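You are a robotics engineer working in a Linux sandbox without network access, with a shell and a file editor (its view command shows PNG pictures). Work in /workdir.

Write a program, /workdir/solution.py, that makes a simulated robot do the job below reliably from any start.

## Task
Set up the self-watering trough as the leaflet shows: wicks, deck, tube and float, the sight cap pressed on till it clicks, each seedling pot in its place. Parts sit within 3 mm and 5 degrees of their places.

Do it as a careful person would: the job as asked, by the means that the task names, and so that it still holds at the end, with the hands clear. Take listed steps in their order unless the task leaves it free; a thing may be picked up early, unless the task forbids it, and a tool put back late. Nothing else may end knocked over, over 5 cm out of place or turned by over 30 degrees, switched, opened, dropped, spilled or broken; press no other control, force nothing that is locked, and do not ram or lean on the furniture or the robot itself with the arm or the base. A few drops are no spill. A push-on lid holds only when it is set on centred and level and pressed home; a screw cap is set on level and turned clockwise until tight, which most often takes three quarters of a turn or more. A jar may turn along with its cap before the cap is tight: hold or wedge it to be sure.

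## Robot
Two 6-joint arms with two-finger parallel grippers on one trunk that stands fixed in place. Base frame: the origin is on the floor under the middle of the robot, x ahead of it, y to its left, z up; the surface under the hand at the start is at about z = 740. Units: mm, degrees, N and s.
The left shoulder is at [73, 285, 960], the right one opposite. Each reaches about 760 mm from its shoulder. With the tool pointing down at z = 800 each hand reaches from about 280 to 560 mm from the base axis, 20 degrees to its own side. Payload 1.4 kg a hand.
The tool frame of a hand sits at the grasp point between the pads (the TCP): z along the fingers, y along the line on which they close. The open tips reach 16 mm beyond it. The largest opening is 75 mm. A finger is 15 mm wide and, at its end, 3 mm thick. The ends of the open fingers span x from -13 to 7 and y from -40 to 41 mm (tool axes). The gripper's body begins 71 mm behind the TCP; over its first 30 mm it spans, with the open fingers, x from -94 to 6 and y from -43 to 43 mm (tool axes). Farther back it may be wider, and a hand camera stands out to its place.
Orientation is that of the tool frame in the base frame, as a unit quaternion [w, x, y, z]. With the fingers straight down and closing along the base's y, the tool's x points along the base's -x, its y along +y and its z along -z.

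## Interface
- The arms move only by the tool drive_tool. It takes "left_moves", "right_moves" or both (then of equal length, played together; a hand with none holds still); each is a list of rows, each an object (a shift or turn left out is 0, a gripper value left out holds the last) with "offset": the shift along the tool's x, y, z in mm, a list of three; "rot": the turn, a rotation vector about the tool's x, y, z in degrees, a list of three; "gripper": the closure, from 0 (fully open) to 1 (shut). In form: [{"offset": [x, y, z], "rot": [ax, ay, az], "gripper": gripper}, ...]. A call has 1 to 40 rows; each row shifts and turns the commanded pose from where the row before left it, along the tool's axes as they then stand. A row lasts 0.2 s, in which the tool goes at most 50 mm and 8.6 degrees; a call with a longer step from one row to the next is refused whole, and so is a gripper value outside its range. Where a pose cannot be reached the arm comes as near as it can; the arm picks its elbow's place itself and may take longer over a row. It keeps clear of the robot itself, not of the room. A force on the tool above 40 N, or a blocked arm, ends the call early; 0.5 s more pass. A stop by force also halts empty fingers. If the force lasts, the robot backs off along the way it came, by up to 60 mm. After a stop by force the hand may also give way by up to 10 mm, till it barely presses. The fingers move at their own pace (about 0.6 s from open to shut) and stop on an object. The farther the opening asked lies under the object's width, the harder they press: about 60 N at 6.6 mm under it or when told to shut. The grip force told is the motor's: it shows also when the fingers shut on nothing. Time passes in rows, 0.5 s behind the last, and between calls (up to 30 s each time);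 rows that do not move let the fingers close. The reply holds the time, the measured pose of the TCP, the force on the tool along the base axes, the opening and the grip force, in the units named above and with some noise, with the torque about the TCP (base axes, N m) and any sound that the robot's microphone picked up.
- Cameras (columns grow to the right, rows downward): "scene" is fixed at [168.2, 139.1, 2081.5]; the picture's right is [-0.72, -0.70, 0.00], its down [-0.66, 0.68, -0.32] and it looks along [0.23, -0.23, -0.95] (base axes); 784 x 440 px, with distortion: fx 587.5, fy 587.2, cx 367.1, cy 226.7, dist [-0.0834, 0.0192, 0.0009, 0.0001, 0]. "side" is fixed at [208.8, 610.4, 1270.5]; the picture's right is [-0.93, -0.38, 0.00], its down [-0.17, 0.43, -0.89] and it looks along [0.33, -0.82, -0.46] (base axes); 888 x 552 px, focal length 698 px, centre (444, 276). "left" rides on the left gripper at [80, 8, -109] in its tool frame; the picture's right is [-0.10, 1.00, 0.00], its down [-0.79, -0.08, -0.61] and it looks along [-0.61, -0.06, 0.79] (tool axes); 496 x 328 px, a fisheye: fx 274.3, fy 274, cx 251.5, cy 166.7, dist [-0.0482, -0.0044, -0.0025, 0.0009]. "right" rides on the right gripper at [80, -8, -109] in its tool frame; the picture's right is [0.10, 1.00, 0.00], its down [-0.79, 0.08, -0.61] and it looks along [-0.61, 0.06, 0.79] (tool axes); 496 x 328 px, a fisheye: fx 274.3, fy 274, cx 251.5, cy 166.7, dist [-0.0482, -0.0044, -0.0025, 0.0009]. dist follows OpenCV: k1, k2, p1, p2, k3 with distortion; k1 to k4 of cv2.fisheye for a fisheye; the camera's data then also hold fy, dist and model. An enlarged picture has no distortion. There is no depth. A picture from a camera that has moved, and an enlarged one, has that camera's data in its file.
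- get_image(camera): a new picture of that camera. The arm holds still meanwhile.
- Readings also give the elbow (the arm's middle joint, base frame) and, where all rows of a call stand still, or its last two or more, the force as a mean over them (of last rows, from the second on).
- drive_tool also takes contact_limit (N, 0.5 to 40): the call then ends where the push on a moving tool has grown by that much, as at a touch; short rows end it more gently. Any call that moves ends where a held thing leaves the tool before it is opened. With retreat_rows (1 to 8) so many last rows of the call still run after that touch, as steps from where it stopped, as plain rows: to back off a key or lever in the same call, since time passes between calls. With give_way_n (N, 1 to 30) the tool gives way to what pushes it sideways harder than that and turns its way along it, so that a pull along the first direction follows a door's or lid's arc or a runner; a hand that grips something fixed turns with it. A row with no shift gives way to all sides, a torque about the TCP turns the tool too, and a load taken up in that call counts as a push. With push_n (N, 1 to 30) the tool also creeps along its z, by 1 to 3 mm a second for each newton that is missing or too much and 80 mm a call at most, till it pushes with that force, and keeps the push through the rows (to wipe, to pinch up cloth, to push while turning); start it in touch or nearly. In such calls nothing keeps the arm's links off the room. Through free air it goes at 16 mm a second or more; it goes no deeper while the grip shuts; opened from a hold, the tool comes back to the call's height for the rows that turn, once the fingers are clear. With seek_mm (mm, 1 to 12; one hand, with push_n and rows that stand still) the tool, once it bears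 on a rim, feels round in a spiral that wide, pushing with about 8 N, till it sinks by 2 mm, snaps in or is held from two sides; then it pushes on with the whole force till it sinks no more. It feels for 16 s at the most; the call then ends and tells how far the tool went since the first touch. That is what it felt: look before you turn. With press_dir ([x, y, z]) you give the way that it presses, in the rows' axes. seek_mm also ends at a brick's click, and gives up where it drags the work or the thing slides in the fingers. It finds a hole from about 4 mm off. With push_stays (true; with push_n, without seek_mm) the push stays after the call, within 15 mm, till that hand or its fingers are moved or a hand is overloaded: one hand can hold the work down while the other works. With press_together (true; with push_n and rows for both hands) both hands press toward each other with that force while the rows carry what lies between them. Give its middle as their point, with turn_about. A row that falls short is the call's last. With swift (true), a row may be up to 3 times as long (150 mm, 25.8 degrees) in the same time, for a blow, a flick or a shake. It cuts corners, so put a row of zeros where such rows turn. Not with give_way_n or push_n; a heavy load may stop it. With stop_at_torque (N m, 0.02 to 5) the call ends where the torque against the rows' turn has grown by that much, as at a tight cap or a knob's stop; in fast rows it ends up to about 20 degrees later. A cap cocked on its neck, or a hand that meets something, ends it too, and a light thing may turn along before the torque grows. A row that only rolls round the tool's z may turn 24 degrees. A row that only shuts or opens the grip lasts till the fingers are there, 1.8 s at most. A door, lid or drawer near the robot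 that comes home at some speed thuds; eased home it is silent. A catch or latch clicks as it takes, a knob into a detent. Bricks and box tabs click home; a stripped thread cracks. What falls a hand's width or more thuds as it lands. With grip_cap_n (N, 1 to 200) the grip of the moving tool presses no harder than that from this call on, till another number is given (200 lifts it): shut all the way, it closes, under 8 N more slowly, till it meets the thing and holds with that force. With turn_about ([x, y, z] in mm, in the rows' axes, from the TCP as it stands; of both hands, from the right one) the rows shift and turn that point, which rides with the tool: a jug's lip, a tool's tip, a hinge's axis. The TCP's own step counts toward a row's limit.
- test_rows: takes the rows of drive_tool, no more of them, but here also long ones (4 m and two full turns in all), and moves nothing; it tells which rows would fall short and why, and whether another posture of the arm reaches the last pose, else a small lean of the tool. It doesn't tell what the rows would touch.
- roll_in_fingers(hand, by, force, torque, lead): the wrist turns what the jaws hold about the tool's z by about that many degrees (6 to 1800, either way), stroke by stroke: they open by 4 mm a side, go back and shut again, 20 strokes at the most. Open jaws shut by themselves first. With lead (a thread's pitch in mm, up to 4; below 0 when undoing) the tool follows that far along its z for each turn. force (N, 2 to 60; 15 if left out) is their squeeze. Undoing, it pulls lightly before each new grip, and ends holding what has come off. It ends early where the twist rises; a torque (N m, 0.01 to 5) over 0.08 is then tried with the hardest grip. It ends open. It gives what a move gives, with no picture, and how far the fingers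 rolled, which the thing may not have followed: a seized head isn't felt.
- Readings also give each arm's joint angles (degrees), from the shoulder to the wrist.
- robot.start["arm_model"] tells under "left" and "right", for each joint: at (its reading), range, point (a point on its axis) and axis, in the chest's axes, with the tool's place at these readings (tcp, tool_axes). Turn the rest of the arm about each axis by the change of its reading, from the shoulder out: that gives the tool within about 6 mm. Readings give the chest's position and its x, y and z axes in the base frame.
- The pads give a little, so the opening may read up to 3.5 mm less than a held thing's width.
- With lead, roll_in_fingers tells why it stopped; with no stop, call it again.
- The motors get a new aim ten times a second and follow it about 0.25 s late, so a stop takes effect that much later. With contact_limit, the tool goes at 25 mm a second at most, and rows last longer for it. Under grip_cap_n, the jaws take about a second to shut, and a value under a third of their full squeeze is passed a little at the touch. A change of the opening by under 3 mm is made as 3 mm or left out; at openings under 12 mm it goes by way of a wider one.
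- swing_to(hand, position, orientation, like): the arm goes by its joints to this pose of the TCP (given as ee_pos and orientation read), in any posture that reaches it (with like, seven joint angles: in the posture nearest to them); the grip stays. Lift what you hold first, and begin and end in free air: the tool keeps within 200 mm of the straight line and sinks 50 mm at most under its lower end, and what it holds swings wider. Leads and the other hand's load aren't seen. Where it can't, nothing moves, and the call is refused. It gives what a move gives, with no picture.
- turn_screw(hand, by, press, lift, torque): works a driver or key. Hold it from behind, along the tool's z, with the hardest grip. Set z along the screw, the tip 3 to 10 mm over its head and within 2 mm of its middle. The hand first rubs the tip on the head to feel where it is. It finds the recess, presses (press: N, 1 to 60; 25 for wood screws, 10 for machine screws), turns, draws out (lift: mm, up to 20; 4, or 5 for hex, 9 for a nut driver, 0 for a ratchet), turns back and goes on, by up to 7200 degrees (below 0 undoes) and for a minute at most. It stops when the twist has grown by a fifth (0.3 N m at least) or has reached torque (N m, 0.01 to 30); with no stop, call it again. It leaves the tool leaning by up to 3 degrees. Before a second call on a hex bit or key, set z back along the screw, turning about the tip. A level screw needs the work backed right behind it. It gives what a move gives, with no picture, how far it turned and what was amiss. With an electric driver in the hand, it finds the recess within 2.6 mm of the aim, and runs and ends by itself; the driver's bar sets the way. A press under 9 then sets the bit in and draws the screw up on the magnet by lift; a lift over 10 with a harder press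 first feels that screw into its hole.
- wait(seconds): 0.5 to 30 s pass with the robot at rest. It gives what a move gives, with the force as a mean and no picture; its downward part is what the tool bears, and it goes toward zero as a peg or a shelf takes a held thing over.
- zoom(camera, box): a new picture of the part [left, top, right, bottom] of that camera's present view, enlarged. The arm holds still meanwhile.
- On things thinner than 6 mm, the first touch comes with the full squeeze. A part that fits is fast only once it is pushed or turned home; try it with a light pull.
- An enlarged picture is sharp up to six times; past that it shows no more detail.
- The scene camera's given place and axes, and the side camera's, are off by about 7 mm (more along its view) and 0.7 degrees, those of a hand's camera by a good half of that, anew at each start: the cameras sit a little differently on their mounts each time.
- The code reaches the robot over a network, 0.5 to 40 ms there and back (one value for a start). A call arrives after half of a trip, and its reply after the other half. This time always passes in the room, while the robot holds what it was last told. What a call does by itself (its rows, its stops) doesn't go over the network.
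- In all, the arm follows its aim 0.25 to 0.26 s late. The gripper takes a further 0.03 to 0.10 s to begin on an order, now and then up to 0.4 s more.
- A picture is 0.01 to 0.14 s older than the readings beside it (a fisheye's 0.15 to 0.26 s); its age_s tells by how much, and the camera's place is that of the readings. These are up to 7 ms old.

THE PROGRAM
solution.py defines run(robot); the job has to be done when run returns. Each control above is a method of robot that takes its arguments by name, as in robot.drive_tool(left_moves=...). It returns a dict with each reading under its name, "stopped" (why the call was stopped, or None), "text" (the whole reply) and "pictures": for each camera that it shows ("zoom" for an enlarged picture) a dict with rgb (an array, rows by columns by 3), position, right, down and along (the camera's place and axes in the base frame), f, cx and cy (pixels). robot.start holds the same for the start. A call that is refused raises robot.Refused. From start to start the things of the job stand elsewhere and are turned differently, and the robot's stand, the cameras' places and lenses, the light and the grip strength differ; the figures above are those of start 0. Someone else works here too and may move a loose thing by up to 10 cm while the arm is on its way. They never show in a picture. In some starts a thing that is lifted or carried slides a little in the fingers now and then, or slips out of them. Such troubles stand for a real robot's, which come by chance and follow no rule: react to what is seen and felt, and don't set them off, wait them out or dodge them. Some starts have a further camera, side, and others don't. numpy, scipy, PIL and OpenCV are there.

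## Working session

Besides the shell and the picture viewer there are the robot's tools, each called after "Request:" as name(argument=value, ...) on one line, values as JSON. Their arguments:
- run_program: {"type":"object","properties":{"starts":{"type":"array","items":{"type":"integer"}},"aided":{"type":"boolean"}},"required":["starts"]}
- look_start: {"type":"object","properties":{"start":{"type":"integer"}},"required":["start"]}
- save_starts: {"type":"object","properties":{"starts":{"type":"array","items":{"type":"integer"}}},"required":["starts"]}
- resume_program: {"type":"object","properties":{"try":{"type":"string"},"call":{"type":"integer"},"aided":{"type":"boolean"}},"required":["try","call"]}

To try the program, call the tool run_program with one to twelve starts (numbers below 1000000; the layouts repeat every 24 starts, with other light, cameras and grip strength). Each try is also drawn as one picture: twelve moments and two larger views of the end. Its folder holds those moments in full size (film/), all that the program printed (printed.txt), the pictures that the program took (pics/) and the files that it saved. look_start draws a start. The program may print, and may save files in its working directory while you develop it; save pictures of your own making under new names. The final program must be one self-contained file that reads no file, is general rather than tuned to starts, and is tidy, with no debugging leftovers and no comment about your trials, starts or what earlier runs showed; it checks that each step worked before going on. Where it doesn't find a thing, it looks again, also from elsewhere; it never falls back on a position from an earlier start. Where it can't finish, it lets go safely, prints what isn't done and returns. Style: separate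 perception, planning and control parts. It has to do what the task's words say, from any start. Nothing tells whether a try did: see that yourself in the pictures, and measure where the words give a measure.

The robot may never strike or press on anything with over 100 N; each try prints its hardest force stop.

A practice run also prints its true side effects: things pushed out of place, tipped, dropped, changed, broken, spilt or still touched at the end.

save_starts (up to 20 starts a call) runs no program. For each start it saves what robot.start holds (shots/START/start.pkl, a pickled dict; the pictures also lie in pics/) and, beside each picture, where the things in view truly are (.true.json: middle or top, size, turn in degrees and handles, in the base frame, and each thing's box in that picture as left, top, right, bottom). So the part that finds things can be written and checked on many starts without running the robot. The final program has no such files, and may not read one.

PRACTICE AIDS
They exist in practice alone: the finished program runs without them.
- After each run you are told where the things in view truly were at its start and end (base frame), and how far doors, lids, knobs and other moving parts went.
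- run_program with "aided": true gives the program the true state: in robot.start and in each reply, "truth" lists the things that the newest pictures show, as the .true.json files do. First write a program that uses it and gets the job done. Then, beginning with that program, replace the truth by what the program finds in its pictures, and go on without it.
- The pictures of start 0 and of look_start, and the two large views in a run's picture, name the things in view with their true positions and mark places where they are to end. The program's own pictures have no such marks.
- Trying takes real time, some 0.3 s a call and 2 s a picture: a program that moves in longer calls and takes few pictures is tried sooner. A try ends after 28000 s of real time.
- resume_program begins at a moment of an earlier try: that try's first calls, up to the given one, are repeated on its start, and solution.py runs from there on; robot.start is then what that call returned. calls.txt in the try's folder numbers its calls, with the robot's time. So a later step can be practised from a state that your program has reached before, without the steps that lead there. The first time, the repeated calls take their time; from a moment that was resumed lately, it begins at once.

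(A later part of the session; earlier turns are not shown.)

View /workdir/v/a.png

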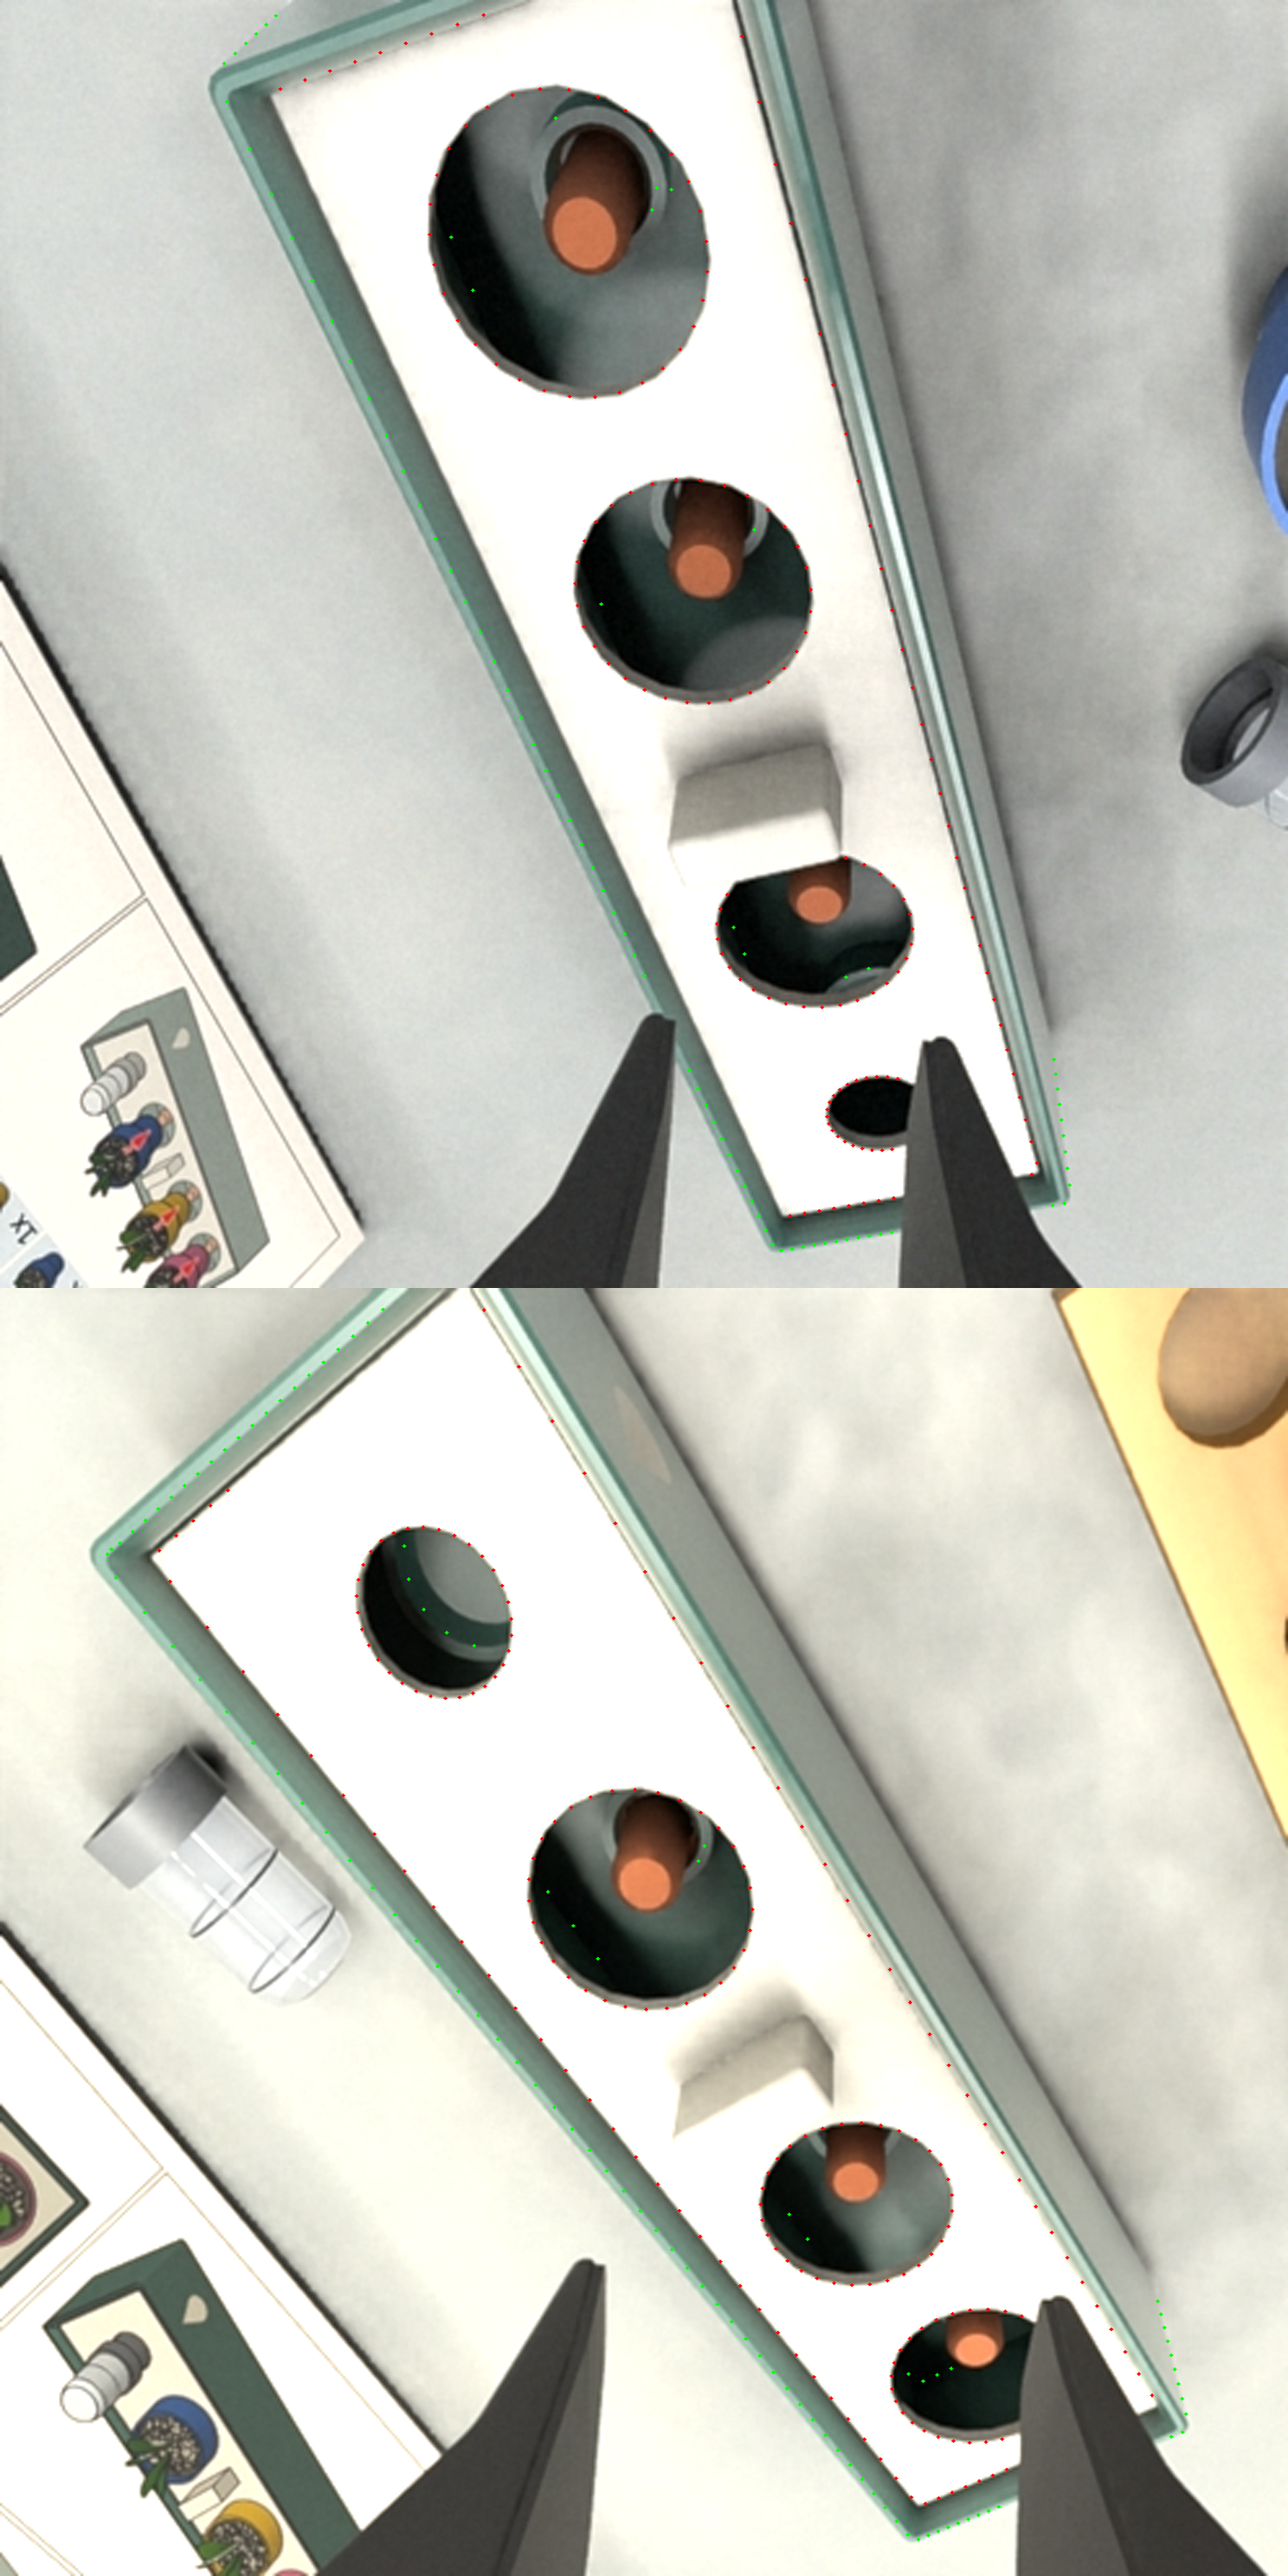

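```bash
cd /workdir && grep -H "slipped\|thud\|STOP\|left the\|heard" runs/0[12]*/out.txt | grep -v "heard: snap'\]" | cut -c1-210 | tail -40; for r in runs/02[4579]*; do echo $r $(grep -c "held.*sur [2-9][0-9]\|held.*sur [1-9][0-9][0-9]" $r/out.txt) $(grep -h "!!" $r/out.txt | grep -v "set up" | cut -c19-60 | sort | uniq -c | tr '\n' ';'); done
```

```text
runs/017_start3/out.txt:   STOP 360 stopped in row 4 (right hand): the arm was blocked; the commanded pose is now the measured one
runs/018_start0/out.txt:   STOP 203 stopped in row 15 (right hand): the arm was blocked; the commanded pose is now the measured one
runs/018_start3/out.txt:   STOP 234 stopped in row 1 (right hand): the force on the tool passed its limit at 44 N (the readings are from after the stop); the commanded pose is now the measured one
runs/018_start5/out.txt:   STOP 190 stopped in row 15 (right hand): the arm was blocked; the commanded pose is now the measured one
runs/018_start5/out.txt:   STOP 194 stopped in row 4 (right hand): the force on the tool passed its limit at 42 N (the readings are from after the stop); the commanded pose is now the measured one
runs/018_start6/out.txt:   STOP 229 stopped in row 15 (left hand): the arm was blocked; the commanded pose is now the measured one
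runs/018_start6/out.txt:   TEXT 233 ['heard: thud']
runs/021_start3/out.txt:   STOP 238 stopped in row 5 (right hand): the arm was blocked; the commanded pose is now the measured one
runs/021_start3/out.txt:   STOP 240 stopped in row 15 (right hand): the arm was blocked; the commanded pose is now the measured one
runs/021_start3/out.txt:   STOP 242 stopped in row 18 (right hand): the arm was blocked; the commanded pose is now the measured one
runs/024_start2/out.txt:   STOP 140 stopped in row 8 (right hand): the held thing left the tool; the commanded pose is now the measured one
runs/024_start2/out.txt:   TEXT 140 ['stopped in row 8 (right hand): the held thing left the tool; the commanded pose is now the measured one']
runs/024_start2/out.txt:!! Looking again: the deck slipped out of the fingers
runs/024_start1 0 4 the wick isn't where it was;
runs/024_start10 0
runs/024_start11 1 1 the wick isn't where it was;
runs/024_start2 0 1 the deck slipped out of the fingers;
runs/024_start4 0 4 the wick isn't where it was;
runs/024_start7 0 1 the deck may have been moved;
runs/024_start8 0
runs/024_start9 0
runs/025_start1 0
runs/025_start12 0 7 the wick isn't where it was;
runs/025_start13 0 1 cap, yellow pot, pink pot, blue pot; 8 there is no way to bring the sight cap to ;
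runs/025_start4 0 4 the deck doesn't sit right; 2 the tube doesn't go in; 4 the wick isn't where it was;
runs/027_start14 2 1 the sight cap isn't where it was;
runs/027_start15 0
runs/027_start16 0
runs/027_start17 4 1 float, sight cap, yellow pot, pink pot, b; 7 the tube doesn't go in;
runs/027_start18 0
runs/027_start19 0 1 the deck isn't where it was;
runs/027_start20 0
runs/027_start21 0 1 cap, yellow pot, pink pot, blue pot; 8 there is no way to bring the sight cap to ;
runs/029_start17 1
runs/029_start22 0 1 the pink pot may have been moved;
runs/029_start23 0
runs/029_start24 1
runs/029_start27 0
runs/029_start29 0
runs/029_start30 0 1 the sight cap may have been moved;
runs/029_start34 0
```

```bash
cd /workdir && grep -n -B14 -A12 "STOP 140" runs/024_start2/out.txt | cut -c1-170; cd dev; python3 - <<'E'
from vm import *
for d in stream(rundir('024_start2')+'/drive.pkl'):
    if 136<=d['call']<=141: print(d['call'],d['n'],d['told'][:3,3],d['k'])
E
```

```text
137-CHECKPOINT 126 fetch
138-approach [c126 473s] deck right az 15 tilt 29 at [488.  74. 765.] -> az -9 tilt 29 at [ 610. -173.  815.] seat
139-    settle 0 left [1.95 2.16 4.59] 0.5 F [-1.   1.   0.7]
140-  m44 c129 deck/loose True n224 found 0.99 score 0.75 sur 3 d [-3.13 -1.06  2.51] lean 0.2 at [490.  74. 740.]
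141-  m45 c129 parts block/loose True n40 found 1.00 score 0.61 sur 2 d [-2.72  0.55 -0.29] lean 0.2 at [373. -91. 740.]
142-take [c129 487s] deck right az 15 tilt 29 at [487.  72. 765.] w 12 play 7.0
143-  m46 c131 deck/loose True n224 found 1.00 score 0.77 sur 1 d [-0.12 -0.82  0.32] lean 0.1 at [491.  73. 741.]
144-    settle 1 left [ 0.64 -0.9  -1.01] 0.4 F [4.5 4.3 0.1]
145-    settle 3 left [0.07 1.22 0.07] 0.2 F [-1.4 -1.   1.6]
146-  m47 c136 deck/loose True n218 found 0.99 score 0.76 sur 2 d [-1.2   1.04  1.24] lean 0.0 at [491.  73. 741.]
147-    settle 1 left [0.59 0.25 0.65] 0.2 F [-3.3 -3.1 -0.1]
148-    settle 0 left [0.59 0.25 0.65] 0.2 F [-3.3 -3.1 -0.1]
149-   take c139 -> None gap 11.5 slip [ 0.   -1.36 -0.78 -0.31 -0.    0.  ]
150-CHECKPOINT 139 deliver
151:   STOP 140 stopped in row 8 (right hand): the held thing left the tool; the commanded pose is now the measured one
152-   TEXT 140 ['stopped in row 8 (right hand): the held thing left the tool; the commanded pose is now the measured one']
153-!! Looking again: the deck slipped out of the fingers
154-survey [c141 509s] 
155-   survey c145 -> None []
156-CHECKPOINT 145 fetch
157-approach [c145 518s] deck right az 17 tilt 29 at [478.  49. 765.] -> az -9 tilt 29 at [ 611. -173.  815.] seat
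158-    settle 1 left [-0.16  0.66  0.51] 0.1 F [-0.6 -0.6 -0.8]
159-  m48 c148 deck/loose True n224 found 0.99 score 0.75 sur 2 d [-2.17  2.35  1.99] lean 0.1 at [482.  50. 740.]
160-  m49 c148 parts block/loose True n48 found 1.00 score 0.62 sur 0 d [-0.31  0.2  -0.42] lean 0.1 at [372. -92. 740.]
161-take [c148 531s] deck right az 17 tilt 29 at [477.  49. 765.] w 12 play 7.0
162-  m50 c150 deck/loose True n224 found 1.00 score 0.77 sur 1 d [ 0.82 -1.41 -0.38] lean 0.1 at [482.  50. 740.]
163-    settle 1 left [-0.24  0.47 -0.47] 0.1 F [ 0.3 -0.9  1.1]
137 1 [486.3  88.5 772. ] {}
139 3 [484.1  85.6 798.1] {}
140 19 [514.9  34.1 926.6] {}
141 26 [ 116.1 -567.3 1041.4] {}
```

```bash
cd /workdir && cat > dev/drop.py <<'E'
_DROP=dict(todo=None,armed=None)
def _arm(cls):
    f=cls.carry
    def g(self,hand,sites):
        if _DROP['todo'] is None:
            _DROP['rng']=np.random.default_rng(int(abs(self.bench.trough.pose[0,3])*1000)+SEED); _DROP['todo']=set(DROPS)
        name=hand.held.kind.name
        if name in _DROP['todo']: _DROP['todo'].discard(name); _DROP['armed']=name
        return f(self,hand,sites)
    cls.carry=g
_arm(Handler)
_ga=_Rob.__getattr__
def _ga2(s,n):
    call=_ga(s,n)
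    if n!='drive_tool' or not _DROP['armed']: return call
    def c(**k):
        key=next(x for x in k if x.endswith('_moves')); rows=k[key]
        if any(h.held and h.side+'_moves'==key for h in _S['job'].hands) and len(rows)>6:
            i=int(_DROP['rng'].uniform(*WHEN)*(len(rows)-5)); rows[i]['gripper']=0.1; rows[i+3]['gripper']=1.0
            P('!! DROP',_DROP['armed'],'row',i,'of',len(rows),'call',_S['calls']+1); _DROP['armed']=None
            call(**k); _S['calls']-=0
            return call(**{key:[{'gripper':1.0}]})
        return call(**k)
    return c
_Rob.__getattr__=_ga2
SEED=0; WHEN=(0,0.35); DROPS=['wick','tube','float','sight cap','yellow pot','deck']
E
python3 dev/build.py dev/log.py dev/drop.py
```

```text
(no output)
```

Request:
run_program(starts=[48,49,50,51], aided=true)

```text
start 48: the program ran to its end; ended at 433 s after 247 calls; force stops 0; side effects: none; picture: runs/030_start48/film.png
truly, at the start (base frame, mm): watering trough middle [565.0, -209.0, 771.0], turned 99.0 degrees; clay wick middle [480.0, -399.0, 758.0], turned 22.0 degrees; clay wick middle [291.0, -140.0, 758.0], turned -75.0 degrees; clay wick middle [305.0, -390.0, 758.0], turned 104.0 degrees; pot deck middle [433.0, 70.0, 754.0], turned -140.0 degrees; level tube middle [456.0, -248.0, 775.0], turned -76.0 degrees; level float middle [358.0, -213.0, 789.0], turned -90.0 degrees; pink seedling pot middle [286.0, -218.0, 787.0], turned -53.0 degrees; yellow seedling pot middle [540.0, -454.0, 787.0], turned -31.0 degrees; blue seedling pot middle [455.0, -121.0, 787.0], turned -169.0 degrees; sight cap middle [434.0, -324.0, 755.0], turned -20.0 degrees; parts block middle [358.0, -170.0, 748.0], turned -90.0 degrees; address label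 middle [463.0, 340.0, 815.0], turned -90.0 degrees
truly, at the end (base frame, mm): watering trough middle [565.0, -209.0, 771.0], turned 99.0 degrees; clay wick middle [580.0, -305.0, 766.0], turned 34.0 degrees; clay wick middle [558.0, -170.0, 766.0], turned -114.0 degrees; clay wick middle [571.0, -249.0, 766.0], turned 154.0 degrees; pot deck middle [565.0, -210.0, 804.0], turned 99.0 degrees; level tube middle [550.0, -113.0, 783.0], turned -66.0 degrees; level float middle [369.0, -219.0, 789.0], turned -81.0 degrees; pink seedling pot middle [286.0, -218.0, 787.0], turned -53.0 degrees; yellow seedling pot middle [540.0, -454.0, 787.0], turned -31.0 degrees; blue seedling pot middle [455.0, -121.0, 787.0], turned -169.0 degrees; sight cap middle [434.0, -324.0, 755.0], turned -20.0 degrees; plant carton back bottom flap middle [332.0, 570.0, 751.0], turned to 0.0 degrees (shut 90.0, open 0.0); valve wheel middle [348.0, -665.0, 753.0], turned -90.0 degrees; plant carton right bottom flap middle [336.0, 535.0, 744.0], turned to -0.0 degrees (shut 90.0, open 0.0); plant carton front bottom flap middle [332.0, 720.0, 742.0], turned to 0.0 degrees (shut 90.0, open 0.0); pressure gauge middle [358.0, -750.0, 755.0], turned -65.0 degrees
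truly, parts that move: plant carton back bottom flap turns from 90 (shut) to 0 (open) degrees: 0 at the start, 0 to 0 on the way, 0 at the end; plant carton right bottom flap turns from 90 (shut) to 0 (open) degrees: -0 at the start, -0 to -0 on the way, -0 at the end; plant carton front bottom flap turns from 90 (shut) to 0 (open) degrees: 0 at the start, 0 to 0 on the way, 0 at the end; plant carton left bottom flap turns from 90 (shut) to 0 (open) degrees: 0 at the start, 0 to 0 on the way, 0 at the end
Looking again: the wick isn't seen in the fingers
Looking again: the wick slipped out of the fingers
Looking again: the deck slipped out of the fingers
Looking again: the tube slipped out of the fingers
Looking again: the float slipped out of the fingers
Looking again: there is no way to bring the float to its place
Looking again: there is no way to bring the float to its place
Looking again: there is no way to bring the float to its place
Looking again: there is no way to bring the float to its place
Looking again: there is no way to bring the float to its place
Looking again: there is no way to bring the float to its place
Looking again: there is no way to bring the float to its place
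Not done: float, sight cap, yellow pot, pink pot, blue pot

start 49: the program ran to its end; ended at 442 s after 238 calls; force stops 0; side effects: none; picture: runs/030_start49/film.png
truly, at the start (base frame, mm): watering trough middle [538.0, -190.0, 771.0], turned -90.0 degrees; clay wick middle [537.0, -9.0, 758.0], turned -128.0 degrees; clay wick middle [602.0, -278.0, 758.0], turned 133.0 degrees; clay wick middle [322.0, -328.0, 758.0], turned -99.0 degrees; pot deck middle [451.0, 154.0, 754.0], turned 141.0 degrees; level tube middle [403.0, -372.0, 775.0], turned -137.0 degrees; level float middle [348.0, -138.0, 789.0], turned -90.0 degrees; pink seedling pot middle [613.0, -514.0, 787.0], turned -39.0 degrees; yellow seedling pot middle [473.0, -401.0, 787.0], turned 55.0 degrees; blue seedling pot middle [579.0, -421.0, 787.0], turned -3.0 degrees; sight cap middle [301.0, -433.0, 755.0], turned -17.0 degrees; parts block middle [348.0, -95.0, 748.0], turned -90.0 degrees; filter screen middle [438.0, -615.0, 757.0], turned -90.0 degrees; valve wheel middle [348.0, -665.0, 753.0], turned -90.0 degrees; address label middle [463.0, 340.0, 815.0], turned -90.0 degrees; filter bowl middle [533.0, -630.0, 767.0], turned -90.0 degrees
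truly, at the end (base frame, mm): watering trough middle [538.0, -190.0, 771.0], turned -90.0 degrees; clay wick middle [538.0, -93.0, 766.0], turned 13.0 degrees; clay wick middle [538.0, -150.0, 766.0], turned 149.0 degrees; clay wick middle [537.0, -230.0, 766.0], turned -78.0 degrees; pot deck middle [538.0, -190.0, 804.0], turned -90.0 degrees; level tube middle [441.0, -343.0, 752.0], turned -52.0 degrees; level float middle [348.0, -138.0, 789.0], turned -90.0 degrees; pink seedling pot middle [613.0, -514.0, 787.0], turned -39.0 degrees; yellow seedling pot middle [473.0, -401.0, 787.0], turned 55.0 degrees; blue seedling pot middle [579.0, -421.0, 787.0], turned -3.0 degrees; sight cap middle [301.0, -433.0, 755.0], turned -17.0 degrees; plant carton back bottom flap middle [332.0, 570.0, 751.0], turned to 0.0 degrees (shut 90.0, open 0.0); plant carton right bottom flap middle [336.0, 535.0, 744.0], turned to -0.0 degrees (shut 90.0, open 0.0); valve wheel middle [348.0, -665.0, 753.0], turned -90.0 degrees; plant carton front bottom flap middle [332.0, 720.0, 742.0], turned to 0.0 degrees (shut 90.0, open 0.0); pressure gauge middle [358.0, -750.0, 755.0], turned -65.0 degrees
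truly, parts that move: plant carton back bottom flap turns from 90 (shut) to 0 (open) degrees: 0 at the start, 0 to 0 on the way, 0 at the end; plant carton right bottom flap turns from 90 (shut) to 0 (open) degrees: -0 at the start, -0 to -0 on the way, -0 at the end; plant carton front bottom flap turns from 90 (shut) to 0 (open) degrees: 0 at the start, 0 to 0 on the way, 0 at the end; plant carton left bottom flap turns from 90 (shut) to 0 (open) degrees: 0 at the start, 0 to 0 on the way, 0 at the end; plant carton right wall turns from 90 (shut) to 0 (open) degrees: 2 at the start, 2 to 2 on the way, 2 at the end
Looking again: the wick isn't seen in the fingers
Looking again: the wick slipped out of the fingers
Looking again: the deck slipped out of the fingers
Looking again: the tube slipped out of the fingers
Looking again: there is no way to bring the tube to its place
Looking again: there is no way to bring the tube to its place
Looking again: there is no way to bring the tube to its place
Looking again: there is no way to bring the tube to its place
Looking again: there is no way to bring the tube to its place
Looking again: there is no way to bring the tube to its place
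Looking again: there is no way to bring the tube to its place
Not done: tube, float, sight cap, yellow pot, pink pot, blue pot

start 50: the program ran to its end; ended at 606 s after 324 calls; force stops 0; side effects: none; picture: runs/030_start50/film.png
truly, at the start (base frame, mm): watering trough middle [622.0, -163.0, 771.0], turned 82.0 degrees; clay wick middle [383.0, -256.0, 758.0], turned -21.0 degrees; clay wick middle [524.0, 191.0, 758.0], turned -82.0 degrees; clay wick middle [465.0, -14.0, 758.0], turned -134.0 degrees; pot deck middle [559.0, 102.0, 754.0], turned -7.0 degrees; level tube middle [454.0, -383.0, 775.0], turned 130.0 degrees; level float middle [363.0, -127.0, 789.0], turned -110.0 degrees; pink seedling pot middle [458.0, -299.0, 787.0], turned 131.0 degrees; yellow seedling pot middle [613.0, -428.0, 787.0], turned 59.0 degrees; blue seedling pot middle [503.0, -97.0, 787.0], turned -47.0 degrees; sight cap middle [509.0, -186.0, 755.0], turned 5.0 degrees; parts block middle [378.0, -86.0, 748.0], turned -110.0 degrees; address label middle [513.0, 390.0, 815.0], turned -90.0 degrees; filter screen middle [488.0, -565.0, 757.0], turned -90.0 degrees
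truly, at the end (base frame, mm): watering trough middle [622.0, -163.0, 771.0], turned 82.0 degrees; clay wick middle [615.0, -202.0, 766.0], turned -33.0 degrees; clay wick middle [627.0, -124.0, 766.0], turned -153.0 degrees; clay wick middle [608.0, -260.0, 766.0], turned -164.0 degrees; pot deck middle [622.0, -164.0, 804.0], turned 82.0 degrees; level tube middle [635.0, -66.0, 783.0], turned -5.0 degrees; level float middle [376.0, -94.0, 764.0], turned -15.0 degrees; pink seedling pot middle [458.0, -299.0, 787.0], turned 131.0 degrees; yellow seedling pot middle [613.0, -428.0, 787.0], turned 59.0 degrees; blue seedling pot middle [503.0, -97.0, 787.0], turned -47.0 degrees; sight cap middle [509.0, -186.0, 755.0], turned 5.0 degrees; valve wheel middle [398.0, -615.0, 753.0], turned -90.0 degrees; plant carton back bottom flap middle [382.0, 620.0, 751.0], turned to 0.0 degrees (shut 90.0, open 0.0); plant carton right bottom flap middle [386.0, 585.0, 744.0], turned to -0.0 degrees (shut 90.0, open 0.0); pressure gauge middle [408.0, -700.0, 755.0], turned -65.0 degrees
truly, parts that move: plant carton back bottom flap turns from 90 (shut) to 0 (open) degrees: 0 at the start, 0 to 0 on the way, 0 at the end; plant carton right bottom flap turns from 90 (shut) to 0 (open) degrees: -0 at the start, -0 to -0 on the way, -0 at the end; plant carton right wall turns from 90 (shut) to 0 (open) degrees: 2 at the start, 2 to 2 on the way, 2 at the end
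Looking again: the wick isn't seen in the fingers
Looking again: the wick slipped out of the fingers
Looking again: the deck slipped out of the fingers
Looking again: the tube slipped out of the fingers
Looking again: the float slipped out of the fingers
Looking again: there is no way to bring the float to its place
Looking again: there is no way to bring the float to its place
Looking again: there is no way to bring the float to its place
Looking again: there is no way to bring the float to its place
Looking again: there is no way to bring the float to its place
Looking again: there is no way to bring the float to its place
Looking again: there is no way to bring the float to its place
Not done: float, sight cap, yellow pot, pink pot, blue pot

start 51: the program ran to its end; ended at 271 s after 112 calls; force stops 0; side effects: none; picture: runs/030_start51/film.png
truly, at the start (base frame, mm): watering trough middle [536.0, -190.0, 771.0], turned -88.0 degrees; clay wick middle [386.0, -249.0, 758.0], turned -36.0 degrees; clay wick middle [439.0, -251.0, 758.0], turned -81.0 degrees; clay wick middle [422.0, -218.0, 758.0], turned -65.0 degrees; pot deck middle [559.0, 136.0, 754.0], turned 141.0 degrees; level tube middle [266.0, -261.0, 775.0], turned 39.0 degrees; level float middle [334.0, -137.0, 789.0], turned -82.0 degrees; pink seedling pot middle [502.0, -426.0, 787.0], turned -95.0 degrees; yellow seedling pot middle [419.0, -472.0, 787.0], turned 170.0 degrees; blue seedling pot middle [388.0, -312.0, 787.0], turned -120.0 degrees; sight cap middle [419.0, -150.0, 755.0], turned 22.0 degrees; parts block middle [329.0, -94.0, 748.0], turned -82.0 degrees; filter screen middle [438.0, -565.0, 757.0], turned -90.0 degrees; valve wheel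 middle [348.0, -615.0, 753.0], turned -90.0 degrees; filter bowl middle [533.0, -580.0, 767.0], turned -90.0 degrees
truly, at the end (base frame, mm): watering trough middle [536.0, -190.0, 771.0], turned -88.0 degrees; clay wick middle [532.0, -91.0, 766.0], turned -83.0 degrees; clay wick middle [537.0, -229.0, 766.0], turned -101.0 degrees; clay wick middle [442.0, -225.0, 747.0], turned -103.0 degrees; pot deck middle [559.0, 136.0, 754.0], turned 141.0 degrees; level tube middle [266.0, -261.0, 775.0], turned 39.0 degrees; level float middle [334.0, -137.0, 789.0], turned -82.0 degrees; pink seedling pot middle [502.0, -426.0, 787.0], turned -95.0 degrees; yellow seedling pot middle [419.0, -472.0, 787.0], turned 170.0 degrees; blue seedling pot middle [388.0, -312.0, 787.0], turned -120.0 degrees; sight cap middle [419.0, -150.0, 755.0], turned 22.0 degrees; valve wheel middle [348.0, -615.0, 753.0], turned -90.0 degrees; plant carton back bottom flap middle [332.0, 620.0, 751.0], turned to 0.0 degrees (shut 90.0, open 0.0); plant carton right bottom flap middle [336.0, 585.0, 744.0], turned to -0.0 degrees (shut 90.0, open 0.0); pressure gauge middle [358.0, -700.0, 755.0], turned -65.0 degrees; filter screen middle [438.0, -565.0, 757.0], turned -90.0 degrees
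truly, parts that move: plant carton back bottom flap turns from 90 (shut) to 0 (open) degrees: 0 at the start, 0 to 0 on the way, 0 at the end; plant carton right bottom flap turns from 90 (shut) to 0 (open) degrees: -0 at the start, -0 to -0 on the way, -0 at the end; plant carton back wall turns from 90 (shut) to 0 (open) degrees: 178 at the start, 178 to 178 on the way, 178 at the end; plant carton right wall turns from 90 (shut) to 0 (open) degrees: 2 at the start, 2 to 2 on the way, 2 at the end
Looking again: the wick isn't seen in the fingers
Looking again: the wick slipped out of the fingers
Looking again: there is no way to bring the wick to its place
Looking again: there is no way to bring the wick to its place
Looking again: there is no way to bring the wick to its place
Looking again: there is no way to bring the wick to its place
Looking again: there is no way to bring the wick to its place
Looking again: there is no way to bring the wick to its place
Looking again: there is no way to bring the wick to its place
Looking again: there is no way to bring the wick to its place
Not done: wick, deck, tube, float, sight cap, yellow pot, pink pot, blue pot
```

```bash
cd /workdir/dev && cat > t34.py <<'E'
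from t30 import *
for a in sys.argv[1:]:
    run,name=a.split(':'); n=max(int(f.split('ck')[-1]) for f in glob.glob(rundir(run)+'/ck*'))
    job=load(run,n); pl=job.planner
    t=[t for t in job.bench.things if t.kind.name==name and t.state!='seated'][0]
    print(run,n,name,t.state,t.middle,t.pose[:3,2],t.sighted); table(job,t,4)
    things,seats=job.open_steps()[0]; targets=[s for seat in seats for s in seat.sites()]
    room=pl.room(t); opts=pl.options(t.kind)
    cs,_=site_costs(room,opts,t.kind,sources_of(room,t)); ct,_=site_costs(room,opts,t.kind,targets); st=pl.stops(room,t); cst,_=site_costs(room,opts,t.kind,st)
    lying=np.array([s.pose[2,2]<0.7 for s in st])
    for (h,g),a,b,c,d in zip(opts,cs.min(0),ct.min(0),cst[lying].min(0) if lying.any() else cs.min(0)*np.nan,cst[~lying].min(0)):
        if h.side=='right': print('  ',h.side,g.pose[:3,3].round(),round(-np.arctan2(g.pose[2,0],-g.pose[2,2])/DEG),'src %.1f seat %.1f lie %.1f stand %.1f'%(a,b,c,d))
E
OMP_NUM_THREADS=1 python3 t34.py 030_start51:wick 030_start49:tube 030_start50:float 030_start48:float; grep -h "DROP\|slipped" ../runs/030*/out.txt
```

```text
030_start51 108 wick loose [ 443.21 -231.31  745.92] [-0.97  0.22  0.05] True
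  clear -10.6 slack 0.7 left 14 -173 -32 12 6.714285714285714 [ 425. -229.  757.] [-0.82  0.   -0.57]
  clear -10.7 slack 0.4 left 14 -173 -32 12 6.714285714285714 [ 428. -229.  757.] [-0.82  0.   -0.57]
  clear -13.1 slack 7.9 left 14 -155 -37 24 7.857142857142858 [ 424. -231.  756.] [-0.77  0.   -0.64]
  clear -13.4 slack 8.6 left 14 -157 -32 24 7.857142857142858 [ 425. -230.  756.] [-0.82  0.   -0.57]
   right [ 0.  0. 32.] 0 src inf seat 1.5 lie inf stand 0.3
   right [-1.  0. 32.] 8 src inf seat 1.4 lie inf stand 0.1
   right [-3.  0. 32.] 15 src inf seat 1.0 lie inf stand 0.0
   right [-4.  0. 31.] 22 src inf seat 1.1 lie inf stand 0.0
   right [-5.  0. 31.] 29 src inf seat 1.2 lie inf stand 0.1
   right [-6.  0. 30.] 35 src inf seat 1.8 lie inf stand 0.2
   right [-6.  0. 30.] 40 src inf seat 2.7 lie inf stand 0.3
   right [-7.  0. 29.] 45 src inf seat 7.9 lie inf stand 0.5
   right [-8.  0. 28.] 50 src inf seat 20.5 lie inf stand 0.7
   right [-8.  0. 28.] 55 src inf seat 31.0 lie 27.7 stand 3.3
   right [ 0.  0. 38.] 0 src inf seat 1.2 lie inf stand 0.7
   right [-1.  0. 38.] 8 src inf seat 0.8 lie inf stand 0.5
   right [-3.  0. 38.] 15 src inf seat 0.4 lie inf stand 0.4
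   right [-4.  0. 37.] 22 src inf seat 0.4 lie inf stand 0.4
   right [-5.  0. 37.] 29 src inf seat 0.4 lie inf stand 0.4
   right [-6.  0. 36.] 35 src inf seat 0.9 lie inf stand 0.5
   right [-6.  0. 36.] 40 src inf seat 1.8 lie inf stand 0.7
   right [-7.  0. 35.] 45 src inf seat 5.3 lie inf stand 0.9
   right [-8.  0. 34.] 50 src inf seat 9.3 lie inf stand 1.1
   right [-8.  0. 34.] 55 src inf seat 27.5 lie 28.0 stand 1.3
   right [-5.  0. 40.] 29 src inf seat 1.6 lie inf stand 1.6
   right [-6.  0. 39.] 35 src inf seat 1.8 lie inf stand 1.7
   right [-6.  0. 39.] 40 src inf seat 2.9 lie inf stand 1.8
   right [-7.  0. 38.] 45 src inf seat 4.5 lie inf stand 2.0
   right [-8.  0. 37.] 50 src inf seat 7.1 lie inf stand 2.2
   right [-8.  0. 37.] 55 src inf seat 13.0 lie 29.2 stand 2.5
030_start49 234 tube loose [ 438.81 -345.29  753.38] [ 0.8   0.6  -0.02] True
  clear -11.9 slack 0.4 right 24 -127 -36 24 7.0 [ 414. -360.  760.] [-0.82  0.   -0.57]
  clear -11.9 slack 0.4 right 24 -127 -36 24 4.0 [ 414. -360.  760.] [-0.82  0.   -0.57]
  clear -13.0 slack 0.1 right 24 -143 -36 0 7.0 [ 416. -363.  761.] [-0.82  0.   -0.57]
  clear -13.0 slack 0.1 right 24 -143 -36 0 4.0 [ 416. -363.  761.] [-0.82  0.   -0.57]
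   right [ 0.  0. 68.] 0 src inf seat 1.3 lie inf stand 0.3
   right [-1.  0. 68.] 8 src inf seat 1.1 lie inf stand 0.1
   right [-3.  0. 68.] 15 src inf seat 1.0 lie inf stand 0.0
   right [-4.  0. 67.] 22 src inf seat 1.0 lie inf stand 0.0
   right [-5.  0. 67.] 29 src inf seat 1.2 lie inf stand 0.1
   right [-6.  0. 66.] 35 src inf seat 1.3 lie inf stand 0.2
   right [-6.  0. 66.] 40 src inf seat 1.5 lie inf stand 0.3
   right [-7.  0. 65.] 45 src inf seat 1.7 lie inf stand 0.5
   right [-8.  0. 64.] 50 src inf seat 1.9 lie 9.2 stand 0.7
   right [-8.  0. 64.] 55 src inf seat 2.1 lie 3.4 stand 1.0
030_start50 320 float loose [ 592.67 -215.67  756.29] [-0.03  0.    1.  ] True
  clear -13.0 slack 12.1 right 13 -10 24 0 4.0 [ 588. -215.  797.] [-0.37  0.   -0.93]
  clear -13.0 slack 12.1 right 13 -10 24 0 7.0 [ 588. -215.  797.] [-0.37  0.   -0.93]
  clear -13.7 slack 3.5 right 13 61 23 -2 7.0 [ 589. -219.  797.] [-0.37  0.   -0.93]
  clear -13.8 slack 6.9 right 13 51 23 -2 7.0 [ 589. -218.  797.] [-0.37  0.   -0.93]
   right [ 0.  0. 86.] 0 src inf seat inf lie nan stand 3.3
   right [-1.  0. 86.] 8 src inf seat inf lie nan stand 3.1
   right [-3.  0. 86.] 15 src inf seat inf lie nan stand 3.0
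   right [-4.  0. 85.] 22 src inf seat inf lie nan stand 3.0
   right [-5.  0. 85.] 29 src inf seat inf lie nan stand 3.1
   right [-6.  0. 84.] 35 src inf seat inf lie nan stand 3.2
   right [-6.  0. 84.] 40 src inf seat 1.1 lie nan stand 3.3
   right [-7.  0. 83.] 45 src inf seat 1.3 lie nan stand 3.5
   right [-8.  0. 82.] 50 src inf seat 1.7 lie nan stand 3.7
   right [-8.  0. 82.] 55 src inf seat 1.9 lie nan stand 4.0
030_start48 243 float loose [ 554.92 -144.98  770.81] [ 0.26  0.76 -0.6 ] True
   right [ 0.  0. 86.] 0 src inf seat inf lie inf stand 3.3
   right [-1.  0. 86.] 8 src inf seat inf lie inf stand 3.1
   right [-3.  0. 86.] 15 src inf seat inf lie inf stand 3.0
   right [-4.  0. 85.] 22 src inf seat 0.6 lie inf stand 3.0
   right [-5.  0. 85.] 29 src inf seat 0.7 lie inf stand 3.1
   right [-6.  0. 84.] 35 src inf seat 0.9 lie inf stand 3.2
   right [-6.  0. 84.] 40 src inf seat 1.1 lie inf stand 3.3
   right [-7.  0. 83.] 45 src inf seat 1.3 lie inf stand 3.5
   right [-8.  0. 82.] 50 src inf seat 1.5 lie 47.6 stand 3.7
   right [-8.  0. 82.] 55 src inf seat 1.7 lie 17.7 stand 4.0
!! DROP wick row 0 of 12 call 29
!! Looking again: the wick slipped out of the fingers
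!! DROP deck row 0 of 37 call 112
!! Looking again: the deck slipped out of the fingers
!! DROP tube row 0 of 14 call 154
!! Looking again: the tube slipped out of the fingers
!! DROP float row 0 of 17 call 205
!! Looking again: the float slipped out of the fingers
!! DROP wick row 0 of 15 call 27
!! Looking again: the wick slipped out of the fingers
!! DROP deck row 4 of 32 call 140
!! Looking again: the deck slipped out of the fingers
!! DROP tube row 2 of 13 call 200
!! Looking again: the tube slipped out of the fingers
!! DROP wick row 4 of 19 call 27
!! Looking again: the wick slipped out of the fingers
!! DROP deck row 6 of 27 call 143
!! Looking again: the deck slipped out of the fingers
!! DROP tube row 1 of 22 call 204
!! Looking again: the tube slipped out of the fingers
!! DROP float row 2 of 19 call 274
!! Looking again: the float slipped out of the fingers
!! DROP wick row 1 of 12 call 27
!! Looking again: the wick slipped out of the fingers
```

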